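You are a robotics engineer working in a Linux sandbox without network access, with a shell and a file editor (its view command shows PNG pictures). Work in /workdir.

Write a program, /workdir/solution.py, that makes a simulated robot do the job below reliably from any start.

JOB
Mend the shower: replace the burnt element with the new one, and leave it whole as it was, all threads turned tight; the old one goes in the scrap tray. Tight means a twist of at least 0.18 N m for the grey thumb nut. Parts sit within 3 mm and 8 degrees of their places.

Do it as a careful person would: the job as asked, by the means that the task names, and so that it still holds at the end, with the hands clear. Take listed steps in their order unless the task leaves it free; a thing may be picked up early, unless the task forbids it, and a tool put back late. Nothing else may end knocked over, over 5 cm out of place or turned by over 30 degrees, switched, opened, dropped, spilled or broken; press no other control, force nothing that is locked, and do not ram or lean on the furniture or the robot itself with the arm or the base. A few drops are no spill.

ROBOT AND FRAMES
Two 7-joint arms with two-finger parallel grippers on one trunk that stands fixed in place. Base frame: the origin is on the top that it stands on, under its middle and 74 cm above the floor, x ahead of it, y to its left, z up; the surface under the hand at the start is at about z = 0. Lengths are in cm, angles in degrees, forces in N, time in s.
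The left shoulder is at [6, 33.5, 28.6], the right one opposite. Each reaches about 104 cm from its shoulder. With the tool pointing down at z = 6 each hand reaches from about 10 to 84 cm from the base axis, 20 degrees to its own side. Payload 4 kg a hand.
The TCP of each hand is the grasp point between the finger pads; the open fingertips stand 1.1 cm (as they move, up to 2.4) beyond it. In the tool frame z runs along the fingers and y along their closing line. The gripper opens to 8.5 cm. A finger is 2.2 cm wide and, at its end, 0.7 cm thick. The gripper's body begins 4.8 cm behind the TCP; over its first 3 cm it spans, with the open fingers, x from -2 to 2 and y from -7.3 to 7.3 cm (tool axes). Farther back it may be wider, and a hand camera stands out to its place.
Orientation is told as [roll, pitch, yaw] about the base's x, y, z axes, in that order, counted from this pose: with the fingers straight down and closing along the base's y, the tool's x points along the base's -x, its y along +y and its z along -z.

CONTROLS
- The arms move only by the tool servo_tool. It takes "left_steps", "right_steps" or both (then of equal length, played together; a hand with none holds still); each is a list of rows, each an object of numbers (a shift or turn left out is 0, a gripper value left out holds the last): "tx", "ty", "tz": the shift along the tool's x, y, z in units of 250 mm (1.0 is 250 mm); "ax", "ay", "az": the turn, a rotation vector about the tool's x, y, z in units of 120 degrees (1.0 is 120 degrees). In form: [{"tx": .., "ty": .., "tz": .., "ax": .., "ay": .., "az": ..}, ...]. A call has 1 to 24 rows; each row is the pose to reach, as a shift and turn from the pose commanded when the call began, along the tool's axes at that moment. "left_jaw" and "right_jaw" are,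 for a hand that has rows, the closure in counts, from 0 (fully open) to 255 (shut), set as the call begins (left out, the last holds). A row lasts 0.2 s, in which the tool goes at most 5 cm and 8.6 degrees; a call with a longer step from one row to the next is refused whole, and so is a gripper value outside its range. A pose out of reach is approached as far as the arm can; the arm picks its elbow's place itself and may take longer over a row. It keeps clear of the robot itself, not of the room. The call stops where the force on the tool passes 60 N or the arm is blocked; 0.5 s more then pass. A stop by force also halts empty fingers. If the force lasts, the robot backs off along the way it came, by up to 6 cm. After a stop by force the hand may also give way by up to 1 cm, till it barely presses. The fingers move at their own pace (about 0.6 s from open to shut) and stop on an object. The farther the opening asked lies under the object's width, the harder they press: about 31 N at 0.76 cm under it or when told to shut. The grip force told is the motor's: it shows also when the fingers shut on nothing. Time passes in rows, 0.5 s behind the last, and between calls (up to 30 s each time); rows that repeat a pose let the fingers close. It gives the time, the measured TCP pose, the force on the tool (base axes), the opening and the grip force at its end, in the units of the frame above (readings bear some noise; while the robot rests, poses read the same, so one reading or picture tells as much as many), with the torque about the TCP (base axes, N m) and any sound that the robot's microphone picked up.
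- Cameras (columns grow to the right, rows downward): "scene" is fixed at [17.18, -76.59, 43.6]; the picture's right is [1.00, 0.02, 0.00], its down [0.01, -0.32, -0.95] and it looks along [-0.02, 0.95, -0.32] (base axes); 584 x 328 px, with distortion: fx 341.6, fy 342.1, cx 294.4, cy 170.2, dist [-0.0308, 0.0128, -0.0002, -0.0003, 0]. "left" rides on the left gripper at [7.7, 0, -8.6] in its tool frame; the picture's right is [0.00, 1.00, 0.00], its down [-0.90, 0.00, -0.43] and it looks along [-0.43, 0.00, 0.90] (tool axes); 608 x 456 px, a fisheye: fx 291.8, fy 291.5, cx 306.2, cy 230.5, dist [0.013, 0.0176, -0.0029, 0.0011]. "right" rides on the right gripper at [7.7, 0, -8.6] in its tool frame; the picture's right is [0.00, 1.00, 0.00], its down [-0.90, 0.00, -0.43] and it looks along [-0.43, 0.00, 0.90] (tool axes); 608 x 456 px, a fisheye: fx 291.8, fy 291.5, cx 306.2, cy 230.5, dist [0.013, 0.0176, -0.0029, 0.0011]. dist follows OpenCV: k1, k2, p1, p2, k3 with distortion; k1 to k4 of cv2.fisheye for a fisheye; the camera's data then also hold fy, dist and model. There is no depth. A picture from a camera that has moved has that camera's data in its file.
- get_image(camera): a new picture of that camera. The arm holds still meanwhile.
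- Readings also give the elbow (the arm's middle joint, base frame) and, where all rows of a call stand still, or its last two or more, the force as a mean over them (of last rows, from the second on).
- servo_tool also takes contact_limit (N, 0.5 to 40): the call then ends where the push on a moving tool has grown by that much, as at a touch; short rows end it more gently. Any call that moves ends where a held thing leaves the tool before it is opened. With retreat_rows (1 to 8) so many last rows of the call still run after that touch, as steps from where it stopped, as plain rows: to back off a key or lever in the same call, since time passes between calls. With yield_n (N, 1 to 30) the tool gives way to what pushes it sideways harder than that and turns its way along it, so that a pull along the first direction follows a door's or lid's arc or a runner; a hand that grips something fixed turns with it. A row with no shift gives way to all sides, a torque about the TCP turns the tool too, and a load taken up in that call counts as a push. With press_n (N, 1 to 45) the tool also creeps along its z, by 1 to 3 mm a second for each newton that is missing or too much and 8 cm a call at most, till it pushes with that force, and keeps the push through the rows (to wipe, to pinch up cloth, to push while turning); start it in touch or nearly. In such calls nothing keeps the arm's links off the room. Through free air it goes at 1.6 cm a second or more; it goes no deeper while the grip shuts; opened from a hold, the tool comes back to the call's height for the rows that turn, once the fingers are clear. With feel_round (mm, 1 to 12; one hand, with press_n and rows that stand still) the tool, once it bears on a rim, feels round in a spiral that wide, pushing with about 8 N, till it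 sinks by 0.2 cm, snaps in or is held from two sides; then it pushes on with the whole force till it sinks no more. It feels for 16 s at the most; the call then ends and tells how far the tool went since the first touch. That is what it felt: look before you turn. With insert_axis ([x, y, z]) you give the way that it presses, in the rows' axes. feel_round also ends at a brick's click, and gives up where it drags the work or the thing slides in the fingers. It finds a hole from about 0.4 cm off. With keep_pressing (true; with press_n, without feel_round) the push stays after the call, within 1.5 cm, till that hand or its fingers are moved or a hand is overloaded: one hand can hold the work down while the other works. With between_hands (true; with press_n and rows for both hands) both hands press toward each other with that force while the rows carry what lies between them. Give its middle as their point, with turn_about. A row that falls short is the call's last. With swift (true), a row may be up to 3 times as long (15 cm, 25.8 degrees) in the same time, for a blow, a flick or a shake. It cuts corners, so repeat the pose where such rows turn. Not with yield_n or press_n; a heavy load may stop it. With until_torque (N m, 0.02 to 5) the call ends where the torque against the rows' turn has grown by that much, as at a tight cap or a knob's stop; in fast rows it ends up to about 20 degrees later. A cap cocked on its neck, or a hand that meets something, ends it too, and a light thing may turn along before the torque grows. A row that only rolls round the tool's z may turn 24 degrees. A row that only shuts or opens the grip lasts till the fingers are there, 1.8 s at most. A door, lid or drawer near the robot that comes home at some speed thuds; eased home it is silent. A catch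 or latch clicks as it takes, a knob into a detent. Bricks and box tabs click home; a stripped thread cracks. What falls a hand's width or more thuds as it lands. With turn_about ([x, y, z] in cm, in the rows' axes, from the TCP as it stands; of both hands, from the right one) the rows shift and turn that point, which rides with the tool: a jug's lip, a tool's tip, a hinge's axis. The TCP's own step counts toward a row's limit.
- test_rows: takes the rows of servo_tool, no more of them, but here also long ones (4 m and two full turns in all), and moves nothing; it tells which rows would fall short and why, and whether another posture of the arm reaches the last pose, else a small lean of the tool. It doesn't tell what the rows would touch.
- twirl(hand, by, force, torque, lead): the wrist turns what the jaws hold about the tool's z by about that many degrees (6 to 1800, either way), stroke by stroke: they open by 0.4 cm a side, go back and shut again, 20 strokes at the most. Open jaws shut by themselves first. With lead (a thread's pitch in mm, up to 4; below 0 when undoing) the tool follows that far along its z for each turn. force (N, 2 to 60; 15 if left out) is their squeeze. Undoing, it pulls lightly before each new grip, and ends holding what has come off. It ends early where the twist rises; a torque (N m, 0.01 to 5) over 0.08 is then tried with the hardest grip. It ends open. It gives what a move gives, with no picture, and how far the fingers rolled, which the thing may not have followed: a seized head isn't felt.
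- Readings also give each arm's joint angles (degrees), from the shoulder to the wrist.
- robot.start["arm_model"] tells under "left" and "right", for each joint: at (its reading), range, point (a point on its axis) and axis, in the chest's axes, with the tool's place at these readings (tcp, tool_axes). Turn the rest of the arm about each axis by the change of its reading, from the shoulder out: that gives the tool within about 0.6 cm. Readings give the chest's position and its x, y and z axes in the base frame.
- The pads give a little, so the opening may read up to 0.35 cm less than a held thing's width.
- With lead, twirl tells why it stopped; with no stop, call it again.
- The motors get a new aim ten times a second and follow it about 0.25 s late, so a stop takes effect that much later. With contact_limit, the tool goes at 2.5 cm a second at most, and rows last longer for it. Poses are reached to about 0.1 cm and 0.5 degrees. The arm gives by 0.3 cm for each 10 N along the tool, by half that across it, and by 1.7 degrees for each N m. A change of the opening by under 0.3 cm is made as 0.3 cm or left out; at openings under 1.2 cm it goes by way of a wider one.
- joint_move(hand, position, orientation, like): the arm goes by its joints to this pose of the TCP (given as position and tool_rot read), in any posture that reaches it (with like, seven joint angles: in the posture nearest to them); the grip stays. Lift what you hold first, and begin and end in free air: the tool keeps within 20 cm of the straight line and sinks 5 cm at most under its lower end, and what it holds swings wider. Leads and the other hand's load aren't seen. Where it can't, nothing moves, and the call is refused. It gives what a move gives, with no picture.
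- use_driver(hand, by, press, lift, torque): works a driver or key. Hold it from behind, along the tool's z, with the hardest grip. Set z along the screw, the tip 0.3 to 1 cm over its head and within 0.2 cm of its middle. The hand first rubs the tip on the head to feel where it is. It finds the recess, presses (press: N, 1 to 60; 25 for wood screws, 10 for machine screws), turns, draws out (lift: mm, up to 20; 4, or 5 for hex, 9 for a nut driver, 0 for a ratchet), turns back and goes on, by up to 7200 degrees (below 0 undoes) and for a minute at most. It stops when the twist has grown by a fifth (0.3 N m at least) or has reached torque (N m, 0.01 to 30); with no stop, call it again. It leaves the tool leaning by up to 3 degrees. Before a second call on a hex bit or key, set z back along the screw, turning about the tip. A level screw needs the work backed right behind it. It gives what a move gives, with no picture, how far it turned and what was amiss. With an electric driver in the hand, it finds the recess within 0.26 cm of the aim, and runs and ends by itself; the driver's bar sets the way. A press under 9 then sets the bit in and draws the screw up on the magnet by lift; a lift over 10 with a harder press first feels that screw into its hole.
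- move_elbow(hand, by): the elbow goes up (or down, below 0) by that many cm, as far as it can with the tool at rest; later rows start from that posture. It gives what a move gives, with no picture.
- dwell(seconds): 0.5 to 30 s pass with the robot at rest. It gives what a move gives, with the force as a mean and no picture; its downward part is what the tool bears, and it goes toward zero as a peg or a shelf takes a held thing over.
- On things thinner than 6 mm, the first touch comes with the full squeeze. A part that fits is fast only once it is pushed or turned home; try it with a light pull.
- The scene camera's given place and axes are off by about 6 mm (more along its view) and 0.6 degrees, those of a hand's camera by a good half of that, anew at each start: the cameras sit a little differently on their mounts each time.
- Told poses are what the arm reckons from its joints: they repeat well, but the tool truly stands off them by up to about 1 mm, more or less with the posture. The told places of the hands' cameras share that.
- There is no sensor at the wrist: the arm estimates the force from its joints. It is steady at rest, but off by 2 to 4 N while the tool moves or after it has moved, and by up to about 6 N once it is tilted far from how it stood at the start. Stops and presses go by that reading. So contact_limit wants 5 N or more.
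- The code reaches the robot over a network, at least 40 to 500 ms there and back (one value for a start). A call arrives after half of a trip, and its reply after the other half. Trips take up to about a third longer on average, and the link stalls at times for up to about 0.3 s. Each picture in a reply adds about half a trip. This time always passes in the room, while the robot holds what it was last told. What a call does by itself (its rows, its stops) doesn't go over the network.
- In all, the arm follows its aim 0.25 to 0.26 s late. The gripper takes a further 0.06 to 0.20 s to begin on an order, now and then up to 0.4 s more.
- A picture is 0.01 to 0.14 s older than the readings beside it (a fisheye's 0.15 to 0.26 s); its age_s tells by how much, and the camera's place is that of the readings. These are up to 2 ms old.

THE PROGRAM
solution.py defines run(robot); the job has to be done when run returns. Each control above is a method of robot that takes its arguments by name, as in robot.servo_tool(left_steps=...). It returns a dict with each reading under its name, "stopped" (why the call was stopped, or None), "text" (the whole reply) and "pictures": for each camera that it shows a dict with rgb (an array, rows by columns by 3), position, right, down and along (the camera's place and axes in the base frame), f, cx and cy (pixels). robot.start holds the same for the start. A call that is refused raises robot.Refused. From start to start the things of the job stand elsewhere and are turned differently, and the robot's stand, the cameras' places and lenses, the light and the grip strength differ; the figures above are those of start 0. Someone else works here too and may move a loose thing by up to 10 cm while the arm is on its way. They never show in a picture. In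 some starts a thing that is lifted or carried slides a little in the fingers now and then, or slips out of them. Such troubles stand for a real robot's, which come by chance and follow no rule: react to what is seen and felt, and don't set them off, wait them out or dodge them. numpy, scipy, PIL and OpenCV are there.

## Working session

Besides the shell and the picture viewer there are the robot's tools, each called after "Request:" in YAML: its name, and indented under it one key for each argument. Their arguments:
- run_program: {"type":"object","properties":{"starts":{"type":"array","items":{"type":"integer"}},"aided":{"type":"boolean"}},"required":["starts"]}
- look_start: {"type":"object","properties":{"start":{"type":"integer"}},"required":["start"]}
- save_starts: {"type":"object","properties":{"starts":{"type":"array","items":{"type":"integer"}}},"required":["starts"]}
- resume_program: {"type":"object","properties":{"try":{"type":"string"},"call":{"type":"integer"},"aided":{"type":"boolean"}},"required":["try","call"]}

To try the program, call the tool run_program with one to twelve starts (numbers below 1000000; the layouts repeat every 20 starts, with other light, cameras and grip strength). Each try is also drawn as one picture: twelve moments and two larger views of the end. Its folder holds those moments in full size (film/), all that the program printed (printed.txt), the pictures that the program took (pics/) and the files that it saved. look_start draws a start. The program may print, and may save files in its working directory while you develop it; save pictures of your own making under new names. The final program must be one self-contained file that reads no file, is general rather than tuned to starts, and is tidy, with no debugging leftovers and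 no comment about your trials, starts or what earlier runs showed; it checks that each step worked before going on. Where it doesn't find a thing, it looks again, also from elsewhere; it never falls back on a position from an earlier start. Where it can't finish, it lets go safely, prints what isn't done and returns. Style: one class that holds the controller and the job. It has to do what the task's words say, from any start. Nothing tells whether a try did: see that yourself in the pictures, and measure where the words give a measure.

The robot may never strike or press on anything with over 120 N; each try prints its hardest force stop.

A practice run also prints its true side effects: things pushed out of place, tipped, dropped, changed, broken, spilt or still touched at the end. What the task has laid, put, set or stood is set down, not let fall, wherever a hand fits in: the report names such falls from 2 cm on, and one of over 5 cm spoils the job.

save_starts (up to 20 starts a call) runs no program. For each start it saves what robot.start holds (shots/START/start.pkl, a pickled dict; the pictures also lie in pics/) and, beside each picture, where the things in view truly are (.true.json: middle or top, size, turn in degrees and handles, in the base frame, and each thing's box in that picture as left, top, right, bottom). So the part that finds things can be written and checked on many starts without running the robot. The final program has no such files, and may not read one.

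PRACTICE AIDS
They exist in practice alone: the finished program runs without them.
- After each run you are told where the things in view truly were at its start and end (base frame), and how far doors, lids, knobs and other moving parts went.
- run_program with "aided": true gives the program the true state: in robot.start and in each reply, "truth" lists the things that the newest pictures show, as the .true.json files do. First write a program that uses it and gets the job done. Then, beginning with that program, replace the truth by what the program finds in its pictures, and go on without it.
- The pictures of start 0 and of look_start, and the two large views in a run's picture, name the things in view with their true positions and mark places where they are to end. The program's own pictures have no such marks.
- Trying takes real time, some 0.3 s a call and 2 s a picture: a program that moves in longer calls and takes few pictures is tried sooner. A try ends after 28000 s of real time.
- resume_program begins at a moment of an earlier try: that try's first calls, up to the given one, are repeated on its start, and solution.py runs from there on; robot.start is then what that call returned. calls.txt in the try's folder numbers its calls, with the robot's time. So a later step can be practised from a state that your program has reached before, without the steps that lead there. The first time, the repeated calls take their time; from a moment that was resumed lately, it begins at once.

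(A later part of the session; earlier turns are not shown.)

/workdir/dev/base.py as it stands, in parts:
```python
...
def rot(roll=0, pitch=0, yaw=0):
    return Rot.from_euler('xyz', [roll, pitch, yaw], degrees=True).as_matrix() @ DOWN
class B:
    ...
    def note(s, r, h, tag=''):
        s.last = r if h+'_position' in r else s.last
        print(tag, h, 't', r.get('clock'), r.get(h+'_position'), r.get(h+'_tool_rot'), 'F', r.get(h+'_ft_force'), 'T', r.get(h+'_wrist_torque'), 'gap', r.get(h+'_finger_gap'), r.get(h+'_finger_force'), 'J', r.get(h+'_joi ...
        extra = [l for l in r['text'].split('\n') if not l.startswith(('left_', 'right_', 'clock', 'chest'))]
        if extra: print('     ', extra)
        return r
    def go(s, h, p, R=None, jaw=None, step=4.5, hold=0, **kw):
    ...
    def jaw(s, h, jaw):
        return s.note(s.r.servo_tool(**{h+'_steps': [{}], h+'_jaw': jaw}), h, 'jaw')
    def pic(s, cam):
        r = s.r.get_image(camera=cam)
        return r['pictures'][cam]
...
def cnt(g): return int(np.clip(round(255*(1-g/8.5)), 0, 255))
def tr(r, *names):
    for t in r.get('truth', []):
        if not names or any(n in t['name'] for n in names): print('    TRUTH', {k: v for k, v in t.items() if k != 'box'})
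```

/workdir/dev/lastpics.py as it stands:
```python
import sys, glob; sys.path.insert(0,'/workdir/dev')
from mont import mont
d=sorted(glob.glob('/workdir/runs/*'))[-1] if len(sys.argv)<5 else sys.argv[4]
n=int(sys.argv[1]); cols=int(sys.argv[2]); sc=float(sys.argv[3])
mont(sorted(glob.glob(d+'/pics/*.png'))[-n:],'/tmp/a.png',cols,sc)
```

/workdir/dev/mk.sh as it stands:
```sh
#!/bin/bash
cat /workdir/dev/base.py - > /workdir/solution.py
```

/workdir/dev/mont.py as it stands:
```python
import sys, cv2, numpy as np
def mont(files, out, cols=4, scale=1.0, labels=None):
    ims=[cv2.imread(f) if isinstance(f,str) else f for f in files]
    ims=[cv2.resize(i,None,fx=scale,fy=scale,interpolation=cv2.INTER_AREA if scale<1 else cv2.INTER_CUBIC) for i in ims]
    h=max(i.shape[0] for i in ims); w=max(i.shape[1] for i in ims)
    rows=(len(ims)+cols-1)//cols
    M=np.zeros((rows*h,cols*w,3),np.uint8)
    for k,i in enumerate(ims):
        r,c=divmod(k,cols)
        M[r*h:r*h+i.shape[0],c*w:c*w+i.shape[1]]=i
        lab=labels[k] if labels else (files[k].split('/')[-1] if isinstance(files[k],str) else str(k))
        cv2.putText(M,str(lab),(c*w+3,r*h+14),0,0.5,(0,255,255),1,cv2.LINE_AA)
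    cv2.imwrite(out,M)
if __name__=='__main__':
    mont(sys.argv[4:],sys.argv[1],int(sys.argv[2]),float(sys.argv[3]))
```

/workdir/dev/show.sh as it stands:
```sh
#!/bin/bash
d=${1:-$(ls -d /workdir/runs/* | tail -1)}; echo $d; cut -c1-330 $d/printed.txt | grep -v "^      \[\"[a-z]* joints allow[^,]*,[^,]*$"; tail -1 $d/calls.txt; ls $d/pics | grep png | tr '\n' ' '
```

View /tmp/a.png

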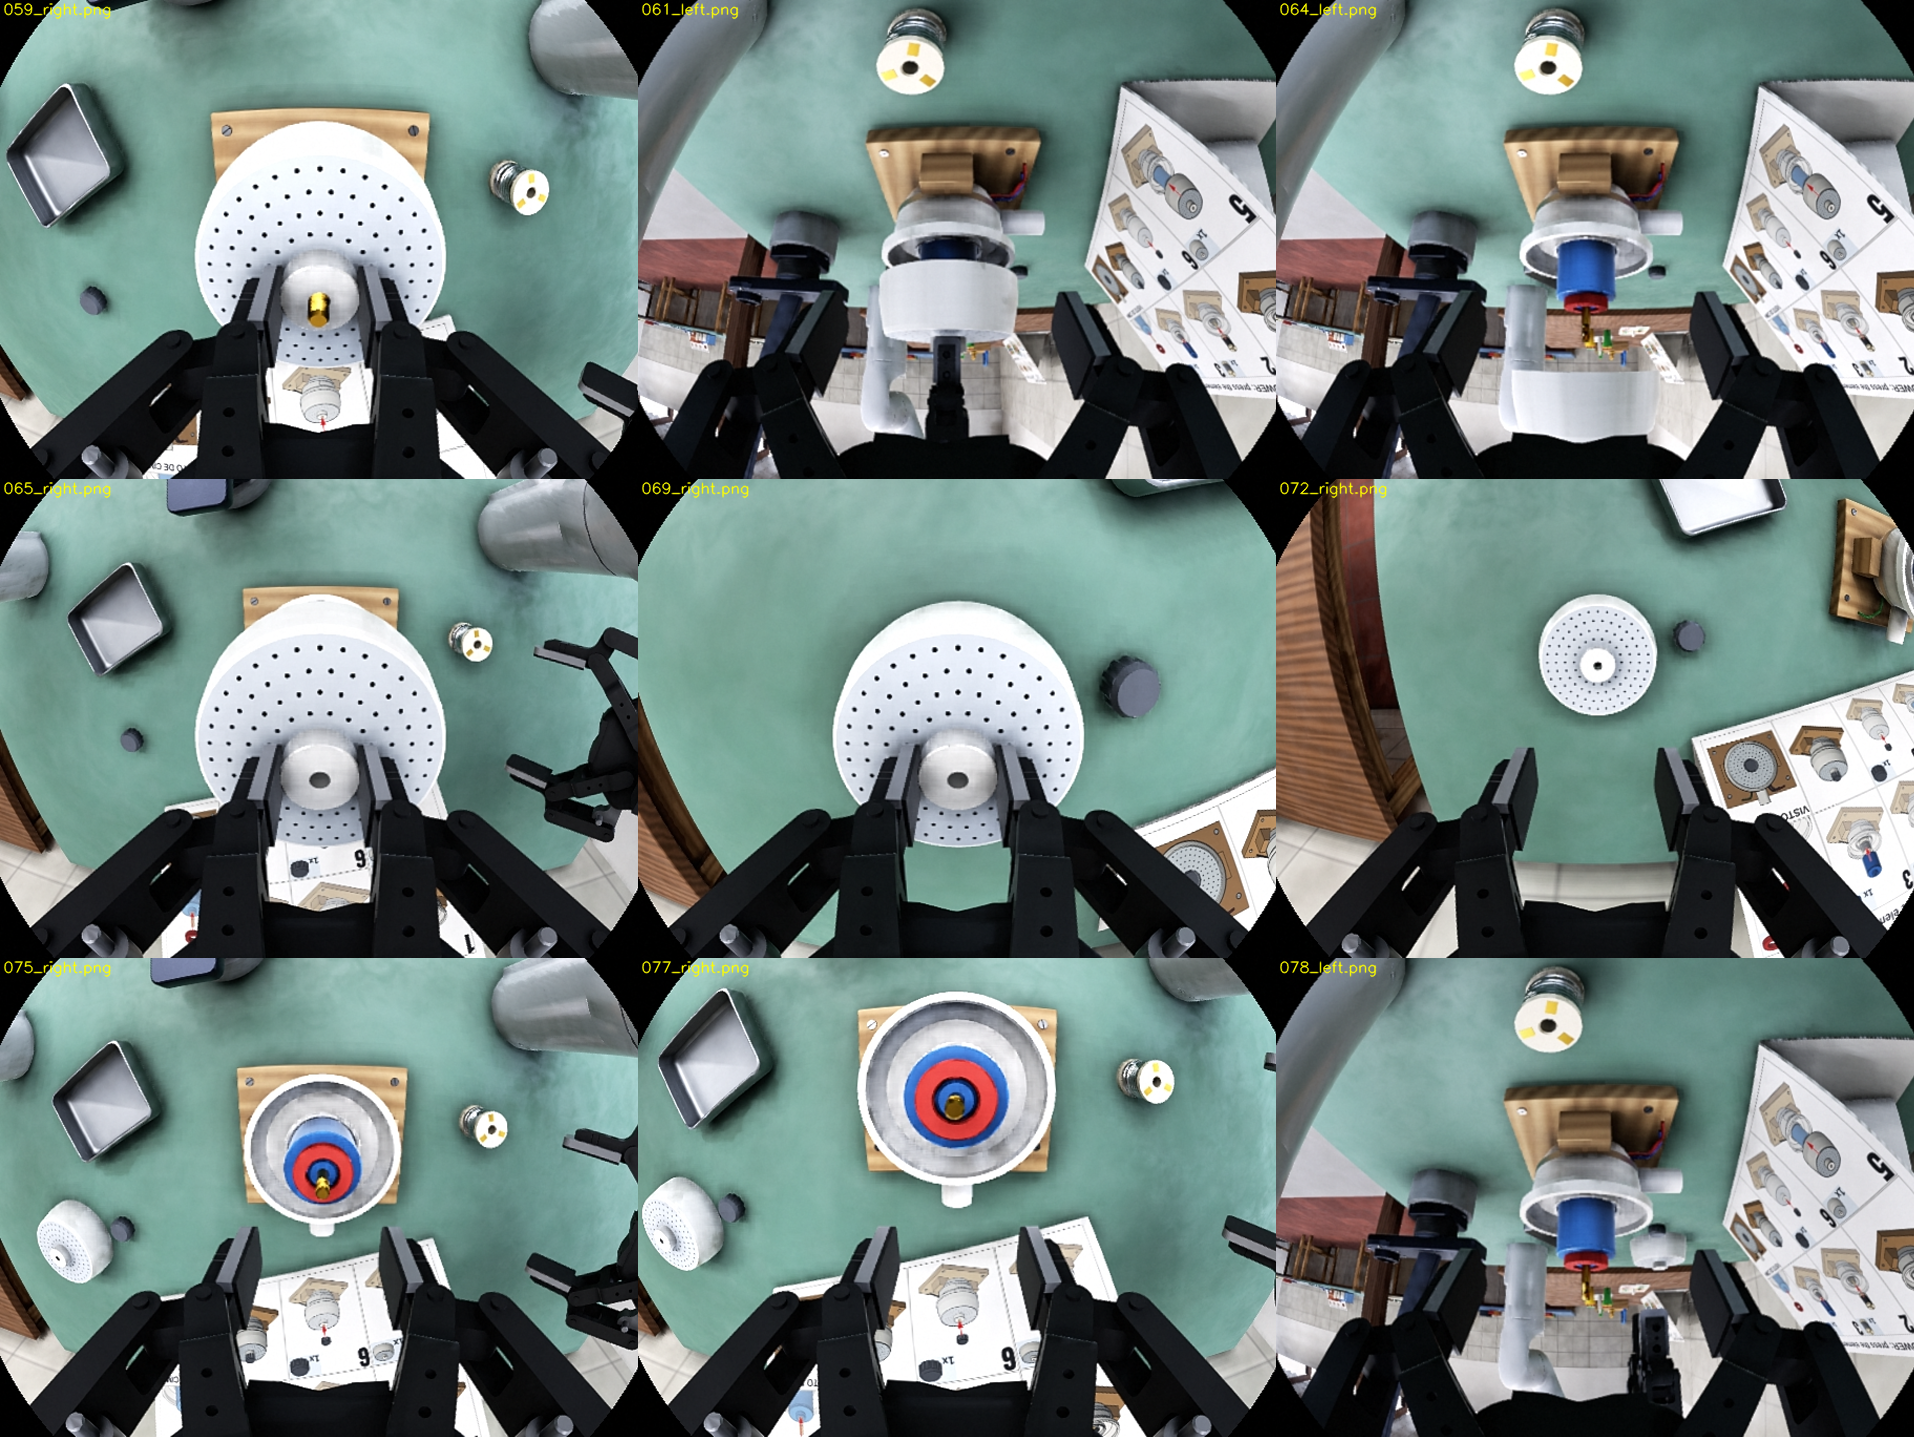

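```bash
cd /workdir; dev/mk.sh <<'E'
def run(robot):
    b = B(robot); h='right'
    if 'right_position' not in robot.start: b.last = robot.dwell(seconds=0.5)
    b.go(h, [21.5,10,20], rot(0,0,0), jaw=cnt(7))
    b.go(h, [21.5,10,12.6], rot(0,0,0), step=1, hold=2); b.pic(h)
    b.jaw(h,255); b.pic(h)
    b.go(h, [21.5,10,14], step=0.3, hold=2); tr(robot.get_image(camera='left'),'blue','red','burnt')
    b.go(h, [21.5,10,24], step=1.5, hold=2); tr(robot.get_image(camera='left'),'blue','red','burnt')
    b.pic(h)
    b.go(h, [33,-8,24], rot(0,0,0))
    b.go(h, [33,-8,6.5], rot(0,0,0))
    r=b.go(h, [33,-8,4.0], step=0.3, contact_limit=5); tr(robot.get_image(camera=h),'blue','red')
    b.jaw(h, cnt(7)); 
    b.go(h, [33,-8,24]); tr(robot.get_image(camera=h),'blue','red')
    b.go(h, [21.5,10,20], rot(0,0,0)); tr(robot.get_image(camera=h),'burnt')
    b.go(h, [27,10,19], rot(0,0,0)); b.pic(h)
    b.pic('left')
E
```

```text
(no output)
```

Request:
resume_program:
  try: "005_start0"
  call: 61
  aided: true

```text
start 0: the program ran to its end; ended at 363 s after 22 calls; force stops 0; side effects: none; picture: runs/006_start0/film.png
truly, at the start (base frame, cm): shower rose middle [21.5, 10.0, 12.4], turned -90.0 degrees; new element middle [19.8, 27.4, 2.2], turned 166.0 degrees; grey thumb nut middle [21.5, 10.0, 16.5], turned -90.0 degrees; scrap top [16.6, -15.6, 0.4], turned -66.0 degrees; leaflet middle [50.2, 6.9, 13.3], turned -74.0 degrees
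truly, at the end (base frame, cm): blue heating chamber middle [33.1, -8.0, 3.1], turned -90.0 degrees; red sealing ring middle [33.1, -8.0, 5.9], turned -90.0 degrees; shower rose middle [36.1, -27.9, 3.2], turned -90.0 degrees; new element middle [19.8, 27.4, 2.2], turned 166.0 degrees; grey thumb nut middle [34.0, -18.0, 1.0], turned 87.0 degrees; burnt element middle [21.5, 10.0, 10.0], turned -90.0 degrees; scrap top [16.6, -15.6, 0.4], turned -66.0 degrees; leaflet middle [50.2, 6.9, 13.3], turned -74.0 degrees; scrap tray middle [16.6, -15.6, 1.5], turned -66.0 degrees
: [310.0, -110.0]"]
go right t 349.6 [33.05, -8.01, 6.5] [0.0, 0.1, 0.0] F [2.2, 1.5, -1.4] T [-0.14, 0.27, 0.13] gap 5.4 31.2 J [14.3, 37.7, -40.0, 118.9, 40.0, 37.6, 98.4] stop None
      ["right joints allow a turn about the tool's z of: [360.0, -100.0]"]
go right t 351.8 [33.1, -8.06, 5.2] [0.0, 0.1, 0.0] F [0.0, 0.1, -0.4] T [0.01, 0.12, 0.1] gap 5.4 30.9 J [15.6, 39.1, -38.2, 119.5, 42.0, 35.6, 96.8] stop stopped in row 6 (right hand): the force on the tool changed by as much as was asked; the commanded pose now lies on the row's line, as far along as the tool got
      ["right joints allow a turn about the tool's z of: [360.0, -100.0]", "stopped in row 6 (right hand): the force on the tool changed by as much as was asked; the commanded pose now lies on the row's line, as far along as the tool got"]
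    TRUTH {'name': 'blue heating chamber', 'centre': [33.2, -8.0, 3.1], 'size': [5.4, 5.3, 6.2], 'yaw': -90.0, 'tilt': 0, 'foot_top_z': [0.0, 6.2]}
    TRUTH {'name': 'red sealing ring', 'centre': [33.2, -8.0, 5.9], 'size': [4.0, 4.0, 1.0], 'yaw': -90.0, 'tilt': 0, 'foot_top_z': [5.4, 6.4]}
jaw right t 353.9 [33.0, -8.08, 5.19] [0.0, 0.1, 0.0] F [0.8, -0.1, 0.0] T [0.05, 0.02, 0.17] gap 7.0 0.1 J [15.7, 39.1, -38.1, 119.6, 42.0, 35.5, 96.7] stop None
      ["right joints allow a turn about the tool's z of: [360.0, -100.0]"]
go right t 355.9 [32.99, -7.9, 23.98] [0.1, 0.0, 0.0] F [0.0, 1.2, -1.9] T [0.03, 0.08, 0.12] gap 7.0 0.1 J [-0.4, 21.6, -57.6, 104.2, 20.0, 65.2, 116.1] stop None
      ["right joints allow a turn about the tool's z of: [310.0, -110.0]"]
    TRUTH {'name': 'blue heating chamber', 'centre': [33.1, -8.0, 3.1], 'size': [5.4, 5.3, 6.2], 'yaw': -90.0, 'tilt': 0, 'foot_top_z': [0.0, 6.2]}
    TRUTH {'name': 'red sealing ring', 'centre': [33.1, -8.0, 5.9], 'size': [4.0, 4.0, 1.0], 'yaw': -90.0, 'tilt': 0, 'foot_top_z': [5.4, 6.4]}
go right t 358.5 [21.48, 10.04, 19.9] [-0.6, 0.1, -0.1] F [-2.8, -1.9, -2.2] T [0.13, -0.38, 0.27] gap 7.0 0.1 J [39.6, 35.3, -49.3, 91.8, 28.4, 66.9, 84.5] stop None
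      ["right joints allow a turn about the tool's z of: [320.0, -120.0]"]
    TRUTH {'name': 'burnt element', 'centre': [21.5, 10.0, 10.0], 'size': [3.8, 3.8, 4.4], 'yaw': -90.0, 'tilt': 0, 'foot_top_z': [7.8, 12.2]}
go right t 361.2 [26.98, 10.0, 19.14] [0.1, 0.1, 0.0] F [2.3, 0.2, -1.5] T [0.03, 0.17, 0.13] gap 7.0 0.0 J [34.8, 37.8, -48.5, 89.0, 29.8, 66.9, 90.8] stop None
      ["right joints allow a turn about the tool's z of: [330.0, -110.0]"]
```

```bash
cd /workdir; dev/show.sh | grep -v "leaflet\|scrap\|new el"; python3 dev/lastpics.py 9 3 1.05
```

```text
/workdir/runs/006_start0
go right t 331.7 [21.54, 9.99, 20.04] [0.1, 0.0, 0.0] F [1.5, 1.3, -1.8] T [0.08, 0.3, 0.13] gap 7.0 0.0 J [39.0, 34.7, -49.6, 92.5, 28.3, 66.1, 84.7] stop None
go right t 334.8 [21.45, 9.92, 12.59] [0.0, 0.1, 0.0] F [1.2, 1.9, -1.5] T [-0.31, 0.14, 0.24] gap 7.0 0.0 J [41.6, 40.2, -45.3, 98.7, 33.7, 55.6, 80.1] stop None
jaw right t 337.5 [21.45, 9.91, 12.59] [-0.3, 0.0, 0.0] F [0.1, 1.0, -0.4] T [-0.05, 0.13, 0.04] gap 5.4 30.7 J [41.8, 40.4, -45.2, 98.4, 33.7, 56.1, 80.2] stop None
go right t 340.5 [21.47, 9.97, 13.91] [-0.4, 0.1, 0.0] F [-1.9, -2.4, -3.3] T [0.05, 0.16, 0.09] gap 5.4 30.8 J [41.3, 39.4, -46.1, 97.2, 32.6, 58.1, 81.1] stop None
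    TRUTH {'name': 'blue heating chamber', 'centre': [21.5, 10.0, 11.9], 'size': [5.4, 5.3, 6.2], 'yaw': -90.0, 'tilt': 1, 'foot_top_z': [8.7, 15.0]}
    TRUTH {'name': 'red sealing ring', 'centre': [21.5, 10.0, 14.7], 'size': [4.0, 4.0, 1.0], 'yaw': -90.0, 'tilt': 1, 'foot_top_z': [14.1, 15.2]}
    TRUTH {'name': 'burnt element', 'centre': [21.5, 10.0, 10.0], 'size': [3.8, 3.8, 4.4], 'yaw': -90.0, 'tilt': 0, 'foot_top_z': [7.8, 12.2]}
go right t 343.8 [21.57, 10.01, 24.12] [-0.4, 0.0, 0.0] F [1.1, 0.8, -1.3] T [-0.08, 0.12, 0.03] gap 5.4 30.4 J [38.6, 32.5, -50.9, 87.6, 25.9, 72.7, 86.9] stop None
    TRUTH {'name': 'blue heating chamber', 'centre': [21.6, 10.0, 22.0], 'size': [5.4, 5.3, 6.2], 'yaw': -90.0, 'tilt': 1, 'foot_top_z': [18.9, 25.2]}
    TRUTH {'name': 'red sealing ring', 'centre': [21.6, 10.1, 24.8], 'size': [4.0, 4.0, 1.0], 'yaw': -90.0, 'tilt': 1, 'foot_top_z': [24.3, 25.4]}
    TRUTH {'name': 'burnt element', 'centre': [21.5, 10.0, 10.0], 'size': [3.8, 3.8, 4.4], 'yaw': -90.0, 'tilt': 0, 'foot_top_z': [7.8, 12.2]}
go right t 347.1 [32.99, -7.99, 23.89] [0.4, -0.2, 0.1] F [-1.0, -0.2, -2.5] T [-0.03, -0.22, 0.26] gap 5.4 30.5 J [-0.5, 21.0, -57.0, 104.7, 19.4, 64.4, 116.9] stop None
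go right t 349.6 [33.05, -8.01, 6.5] [0.0, 0.1, 0.0] F [2.2, 1.5, -1.4] T [-0.14, 0.27, 0.13] gap 5.4 31.2 J [14.3, 37.7, -40.0, 118.9, 40.0, 37.6, 98.4] stop None
go right t 351.8 [33.1, -8.06, 5.2] [0.0, 0.1, 0.0] F [0.0, 0.1, -0.4] T [0.01, 0.12, 0.1] gap 5.4 30.9 J [15.6, 39.1, -38.2, 119.5, 42.0, 35.6, 96.8] stop stopped in row 6 (right hand): the force on the tool changed by as much as was asked; the commanded pose now lies on the row's line, as far along as the tool got
      ["right joints allow a turn about the tool's z of: [360.0, -100.0]", "stopped in row 6 (right hand): the force on the tool changed by as much as was asked; the commanded pose now lies on the row's line, as far along as the tool got"]
    TRUTH {'name': 'blue heating chamber', 'centre': [33.2, -8.0, 3.1], 'size': [5.4, 5.3, 6.2], 'yaw': -90.0, 'tilt': 0, 'foot_top_z': [0.0, 6.2]}
    TRUTH {'name': 'red sealing ring', 'centre': [33.2, -8.0, 5.9], 'size': [4.0, 4.0, 1.0], 'yaw': -90.0, 'tilt': 0, 'foot_top_z': [5.4, 6.4]}
jaw right t 353.9 [33.0, -8.08, 5.19] [0.0, 0.1, 0.0] F [0.8, -0.1, 0.0] T [0.05, 0.02, 0.17] gap 7.0 0.1 J [15.7, 39.1, -38.1, 119.6, 42.0, 35.5, 96.7] stop None
go right t 355.9 [32.99, -7.9, 23.98] [0.1, 0.0, 0.0] F [0.0, 1.2, -1.9] T [0.03, 0.08, 0.12] gap 7.0 0.1 J [-0.4, 21.6, -57.6, 104.2, 20.0, 65.2, 116.1] stop None
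    TRUTH {'name': 'blue heating chamber', 'centre': [33.1, -8.0, 3.1], 'size': [5.4, 5.3, 6.2], 'yaw': -90.0, 'tilt': 0, 'foot_top_z': [0.0, 6.2]}
    TRUTH {'name': 'red sealing ring', 'centre': [33.1, -8.0, 5.9], 'size': [4.0, 4.0, 1.0], 'yaw': -90.0, 'tilt': 0, 'foot_top_z': [5.4, 6.4]}
go right t 358.5 [21.48, 10.04, 19.9] [-0.6, 0.1, -0.1] F [-2.8, -1.9, -2.2] T [0.13, -0.38, 0.27] gap 7.0 0.1 J [39.6, 35.3, -49.3, 91.8, 28.4, 66.9, 84.5] stop None
    TRUTH {'name': 'burnt element', 'centre': [21.5, 10.0, 10.0], 'size': [3.8, 3.8, 4.4], 'yaw': -90.0, 'tilt': 0, 'foot_top_z': [7.8, 12.2]}
go right t 361.2 [26.98, 10.0, 19.14] [0.1, 0.1, 0.0] F [2.3, 0.2, -1.5] T [0.03, 0.17, 0.13] gap 7.0 0.0 J [34.8, 37.8, -48.5, 89.0, 29.8, 66.9, 90.8] stop None
83 362.3 s get_image
081_right.png 083_right.png 085_left.png 087_left.png 088_right.png 093_right.png 096_right.png 098_right.png 100_right.png 101_left.png 
```

View /tmp/a.png

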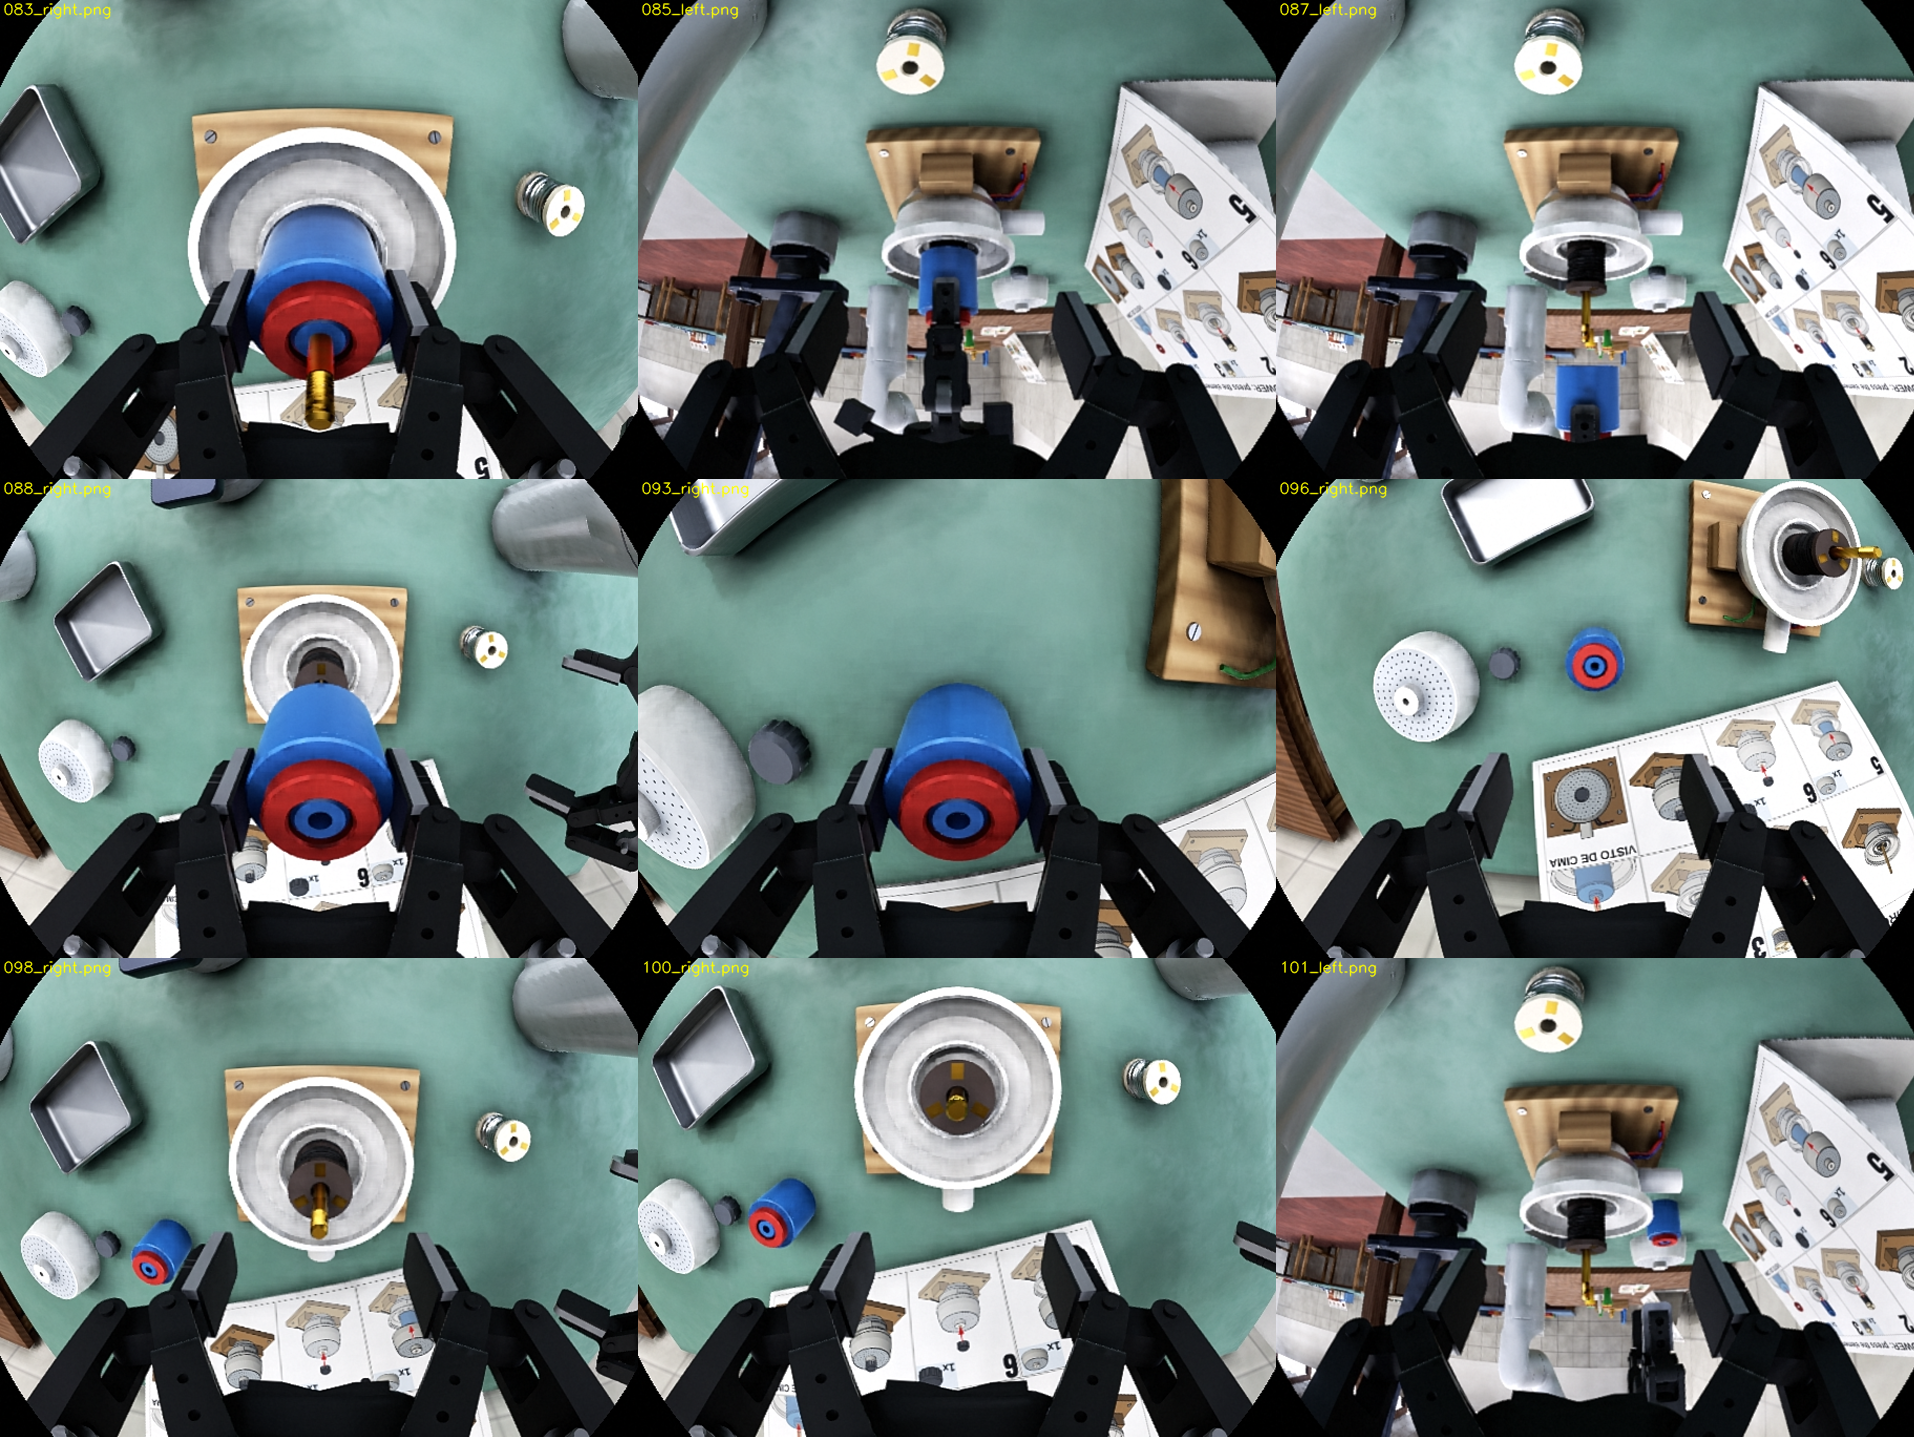

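```bash
cd /workdir; dev/mk.sh <<'E'
def run(robot):
    b = B(robot); h='right'
    if 'right_position' not in robot.start: b.last = robot.dwell(seconds=0.5)
    b.go(h, [21.5,10,20], rot(0,0,0), jaw=cnt(5.5))
    b.go(h, [21.5,10,12.6], rot(0,0,0), step=1, hold=2); b.pic(h)
    b.jaw(h,255); b.pic(h)
    for i in range(8):
        r=b.note(robot.servo_tool(right_steps=[dict(tz=-0.15/25)]*3),h,'pull'); tr(r,'burnt')
    tr(robot.get_image(camera='left'),'burnt')
    b.go(h, [21.5,10,23], step=1.5, hold=2); tr(robot.get_image(camera='left'),'burnt')
    b.pic(h)
    b.go(h, [21.5,2,23]); b.pic(h); b.pic('left')
    b.go('left', [21.5,25,26], rot(0,-10,-90)); b.pic('left')
    b.go(h, [30,-15,23]); 
    b.go('left', [21.5,10,20], rot(0,0,-90)); b.pic('left')
    b.go('left', [21.5,10,20], rot(0,0,0)); b.pic('left')
    b.go('left', [26,10,16], rot(0,0,0)); b.pic('left')
E
```

```text
(no output)
```

Request:
resume_program:
  try: "006_start0"
  call: 81
  aided: true

```text
start 0: the program ran to its end; ended at 404 s after 29 calls; force stops 0; side effects: yd element burnt is still touched; picture: runs/007_start0/film.png
truly, at the start (base frame, cm): shower rose middle [21.5, 10.0, 12.4], turned -90.0 degrees; new element middle [19.8, 27.4, 2.2], turned 166.0 degrees; grey thumb nut middle [21.5, 10.0, 16.5], turned -90.0 degrees; scrap top [16.6, -15.6, 0.4], turned -66.0 degrees; leaflet middle [50.2, 6.9, 13.3], turned -74.0 degrees
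truly, at the end (base frame, cm): blue heating chamber middle [33.1, -8.0, 3.1], turned -90.0 degrees; red sealing ring middle [33.1, -8.0, 5.9], turned -90.0 degrees; shower rose middle [36.1, -27.9, 3.2], turned -90.0 degrees; new element middle [19.8, 27.4, 2.2], turned 166.0 degrees; grey thumb nut middle [34.0, -18.0, 1.0], turned 87.0 degrees; burnt element middle [30.2, -14.9, 20.3], turned -90.0 degrees; scrap top [16.6, -15.6, 0.4], turned -66.0 degrees; leaflet middle [50.2, 6.9, 13.3], turned -74.0 degrees; scrap tray middle [16.6, -15.6, 1.5], turned -66.0 degrees
t element', 'centre': [21.6, 10.0, 11.0], 'size': [3.8, 3.8, 4.4], 'yaw': -90.0, 'tilt': 0, 'foot_top_z': [8.8, 13.2]}
pull right t 381.9 [21.56, 10.0, 13.73] [0.0, -0.1, 0.1] F [-0.5, 1.8, -1.4] T [-0.14, -0.1, 0.1] gap 3.8 30.9 J [41.2, 39.3, -45.9, 97.8, 32.9, 57.2, 81.0] stop None
      ["right joints allow a turn about the tool's z of: [320.0, -120.0]"]
    TRUTH {'name': 'burnt element', 'centre': [21.6, 10.0, 11.1], 'size': [3.8, 3.8, 4.4], 'yaw': -90.0, 'tilt': 0, 'foot_top_z': [8.9, 13.3]}
    TRUTH {'name': 'burnt element', 'centre': [21.6, 10.0, 11.1], 'size': [3.8, 3.8, 4.4], 'yaw': -90.0, 'tilt': 0, 'foot_top_z': [8.9, 13.3]}
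go right t 385.3 [21.51, 9.95, 23.07] [0.0, -0.1, 0.1] F [1.3, 2.4, -4.9] T [-0.35, 0.22, 0.22] gap 3.8 30.2 J [38.5, 32.8, -50.6, 89.3, 26.4, 70.5, 86.4] stop None
      ["right joints allow a turn about the tool's z of: [320.0, -120.0]"]
    TRUTH {'name': 'burnt element', 'centre': [21.5, 10.0, 20.4], 'size': [3.8, 3.8, 4.4], 'yaw': -90.0, 'tilt': 0, 'foot_top_z': [18.2, 22.6]}
go right t 388.0 [21.46, 2.01, 22.98] [0.2, -0.1, 0.1] F [-0.4, -0.6, -2.7] T [0.23, 0.11, 0.06] gap 3.8 30.4 J [25.9, 23.8, -55.1, 103.1, 21.6, 64.2, 91.8] stop None
      ["right joints allow a turn about the tool's z of: [290.0, -130.0]"]
go left t 391.2 [21.49, 24.96, 26.04] [0.2, -9.8, -89.9] F [-2.1, 0.1, -1.6] T [-0.18, -0.38, 0.07] gap 8.52 0.1 J [-31.4, -21.4, -25.7, 130.2, -19.9, 71.4, -75.9] stop None
      ["left joints allow a turn about the tool's z of: [360.0, -140.0]"]
go right t 394.6 [30.13, -14.92, 22.96] [0.0, -0.1, 0.1] F [0.0, 1.1, -3.1] T [-0.01, -0.03, 0.19] gap 3.8 30.5 J [-16.0, 11.1, -60.2, 115.9, 11.3, 59.0, 130.5] stop None
      ["right joints allow a turn about the tool's z of: [310.0, -120.0]"]
go left t 396.8 [21.5, 10.05, 19.93] [-0.1, 0.6, -89.9] F [-0.6, -0.7, 0.3] T [0.14, -0.21, 0.06] gap 8.52 0.1 J [-58.8, -25.5, -89.5, 122.5, -28.8, 61.5, -105.9] stop None
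      ["left joints allow a turn about the tool's z of: [310.0, -60.0]"]
go left t 400.8 [21.5, 9.98, 20.07] [-0.3, -0.1, -0.2] F [0.2, -1.9, -1.0] T [0.3, 0.03, 0.08] gap 8.52 0.0 J [-60.9, -42.1, -74.5, 123.0, -42.3, 75.3, -175.4] stop None
      ["left joints allow a turn about the tool's z of: [360.0, 0.0]"]
go left t 402.8 [25.95, 10.02, 15.95] [-0.1, 0.2, 0.1] F [-1.2, -1.7, -1.2] T [0.03, -0.32, 0.17] gap 8.52 0.0 J [-75.5, -48.1, -82.5, 122.9, -50.3, 74.0, -164.7] stop None
      ["left joints allow a turn about the tool's z of: [360.0, -30.0]"]
```

```bash
cd /workdir; dev/show.sh | grep -v "leaflet\|scrap\|new el"; python3 dev/lastpics.py 9 3 1.05
```

```text
/workdir/runs/007_start0
go right t 362.6 [21.53, 9.96, 19.9] [0.1, -0.1, 0.0] F [-0.4, 1.6, -0.8] T [-0.17, 0.07, 0.24] gap 5.52 0.0 J [39.1, 34.7, -49.4, 92.8, 28.4, 65.7, 84.6] stop None
go right t 365.6 [21.45, 10.0, 12.59] [0.2, -0.1, 0.1] F [-0.6, -0.5, -1.7] T [0.02, 0.02, 0.18] gap 5.52 0.1 J [41.7, 40.2, -45.2, 98.7, 33.8, 55.4, 80.1] stop None
jaw right t 368.1 [21.46, 9.96, 12.63] [0.0, -0.1, 0.1] F [0.9, -3.8, -1.2] T [0.17, 0.35, 0.16] gap 3.8 30.6 J [41.7, 40.2, -45.2, 98.6, 33.7, 55.7, 80.1] stop None
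pull right t 370.4 [21.46, 9.96, 12.63] [0.0, -0.1, 0.1] F [1.1, -3.4, -3.7] T [0.16, 0.37, 0.15] gap 3.8 31.0 J [41.7, 40.2, -45.2, 98.6, 33.7, 55.7, 80.2] stop None
    TRUTH {'name': 'burnt element', 'centre': [21.5, 10.0, 10.0], 'size': [3.8, 3.8, 4.4], 'yaw': -90.0, 'tilt': 0, 'foot_top_z': [7.8, 12.2]}
pull right t 372.0 [21.46, 9.96, 12.63] [0.0, -0.1, 0.1] F [1.2, -3.1, -9.7] T [0.13, 0.34, 0.17] gap 3.8 30.6 J [41.7, 40.2, -45.2, 98.6, 33.7, 55.7, 80.2] stop None
    TRUTH {'name': 'burnt element', 'centre': [21.5, 10.0, 10.0], 'size': [3.8, 3.8, 4.4], 'yaw': -90.0, 'tilt': 0, 'foot_top_z': [7.8, 12.2]}
pull right t 374.3 [21.47, 10.03, 13.08] [0.0, -0.1, 0.1] F [-0.3, -0.1, -2.7] T [0.08, 0.04, 0.06] gap 3.8 30.9 J [41.6, 39.9, -45.5, 98.2, 33.4, 56.3, 80.4] stop None
      ["right joints allow a turn about the tool's z of: [320.0, -120.0]", 'heard: pop']
    TRUTH {'name': 'burnt element', 'centre': [21.5, 10.1, 10.4], 'size': [3.8, 3.8, 4.4], 'yaw': -90.0, 'tilt': 0, 'foot_top_z': [8.2, 12.6]}
pull right t 375.9 [21.56, 10.01, 13.18] [0.0, -0.1, 0.1] F [-1.2, -0.4, -3.2] T [0.03, -0.07, 0.09] gap 3.8 30.1 J [41.5, 39.8, -45.5, 98.1, 33.3, 56.5, 80.6] stop None
    TRUTH {'name': 'burnt element', 'centre': [21.6, 10.0, 10.5], 'size': [3.8, 3.8, 4.4], 'yaw': -90.0, 'tilt': 0, 'foot_top_z': [8.3, 12.7]}
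pull right t 377.4 [21.57, 10.0, 13.34] [0.0, -0.1, 0.1] F [0.4, 0.4, -4.6] T [0.09, 0.24, 0.09] gap 3.8 30.8 J [41.4, 39.6, -45.7, 98.0, 33.2, 56.7, 80.7] stop None
    TRUTH {'name': 'burnt element', 'centre': [21.6, 10.0, 10.7], 'size': [3.8, 3.8, 4.4], 'yaw': -90.0, 'tilt': 0, 'foot_top_z': [8.5, 12.9]}
pull right t 378.9 [21.58, 10.0, 13.48] [0.0, -0.1, 0.1] F [0.8, 1.2, -3.3] T [-0.19, 0.25, -0.04] gap 3.8 30.7 J [41.3, 39.5, -45.8, 97.9, 33.1, 56.9, 80.8] stop None
    TRUTH {'name': 'burnt element', 'centre': [21.6, 10.0, 10.9], 'size': [3.8, 3.8, 4.4], 'yaw': -90.0, 'tilt': 0, 'foot_top_z': [8.7, 13.1]}
pull right t 380.4 [21.54, 10.0, 13.65] [0.0, -0.1, 0.1] F [0.0, -0.1, -2.2] T [0.16, -0.06, 0.02] gap 3.8 31.1 J [41.3, 39.4, -45.9, 97.8, 32.9, 57.1, 80.9] stop None
    TRUTH {'name': 'burnt element', 'centre': [21.6, 10.0, 11.0], 'size': [3.8, 3.8, 4.4], 'yaw': -90.0, 'tilt': 0, 'foot_top_z': [8.8, 13.2]}
pull right t 381.9 [21.56, 10.0, 13.73] [0.0, -0.1, 0.1] F [-0.5, 1.8, -1.4] T [-0.14, -0.1, 0.1] gap 3.8 30.9 J [41.2, 39.3, -45.9, 97.8, 32.9, 57.2, 81.0] stop None
    TRUTH {'name': 'burnt element', 'centre': [21.6, 10.0, 11.1], 'size': [3.8, 3.8, 4.4], 'yaw': -90.0, 'tilt': 0, 'foot_top_z': [8.9, 13.3]}
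    TRUTH {'name': 'burnt element', 'centre': [21.6, 10.0, 11.1], 'size': [3.8, 3.8, 4.4], 'yaw': -90.0, 'tilt': 0, 'foot_top_z': [8.9, 13.3]}
go right t 385.3 [21.51, 9.95, 23.07] [0.0, -0.1, 0.1] F [1.3, 2.4, -4.9] T [-0.35, 0.22, 0.22] gap 3.8 30.2 J [38.5, 32.8, -50.6, 89.3, 26.4, 70.5, 86.4] stop None
    TRUTH {'name': 'burnt element', 'centre': [21.5, 10.0, 20.4], 'size': [3.8, 3.8, 4.4], 'yaw': -90.0, 'tilt': 0, 'foot_top_z': [18.2, 22.6]}
go right t 388.0 [21.46, 2.01, 22.98] [0.2, -0.1, 0.1] F [-0.4, -0.6, -2.7] T [0.23, 0.11, 0.06] gap 3.8 30.4 J [25.9, 23.8, -55.1, 103.1, 21.6, 64.2, 91.8] stop None
go left t 391.2 [21.49, 24.96, 26.04] [0.2, -9.8, -89.9] F [-2.1, 0.1, -1.6] T [-0.18, -0.38, 0.07] gap 8.52 0.1 J [-31.4, -21.4, -25.7, 130.2, -19.9, 71.4, -75.9] stop None
go right t 394.6 [30.13, -14.92, 22.96] [0.0, -0.1, 0.1] F [0.0, 1.1, -3.1] T [-0.01, -0.03, 0.19] gap 3.8 30.5 J [-16.0, 11.1, -60.2, 115.9, 11.3, 59.0, 130.5] stop None
go left t 396.8 [21.5, 10.05, 19.93] [-0.1, 0.6, -89.9] F [-0.6, -0.7, 0.3] T [0.14, -0.21, 0.06] gap 8.52 0.1 J [-58.8, -25.5, -89.5, 122.5, -28.8, 61.5, -105.9] stop None
go left t 400.8 [21.5, 9.98, 20.07] [-0.3, -0.1, -0.2] F [0.2, -1.9, -1.0] T [0.3, 0.03, 0.08] gap 8.52 0.0 J [-60.9, -42.1, -74.5, 123.0, -42.3, 75.3, -175.4] stop None
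go left t 402.8 [25.95, 10.02, 15.95] [-0.1, 0.2, 0.1] F [-1.2, -1.7, -1.2] T [0.03, -0.32, 0.17] gap 8.52 0.0 J [-75.5, -48.1, -82.5, 122.9, -50.3, 74.0, -164.7] stop None
110 403.2 s get_image
104_right.png 106_right.png 115_left.png 118_left.png 119_right.png 121_right.png 122_left.png 124_left.png 127_left.png 129_left.png 131_left.png 
```

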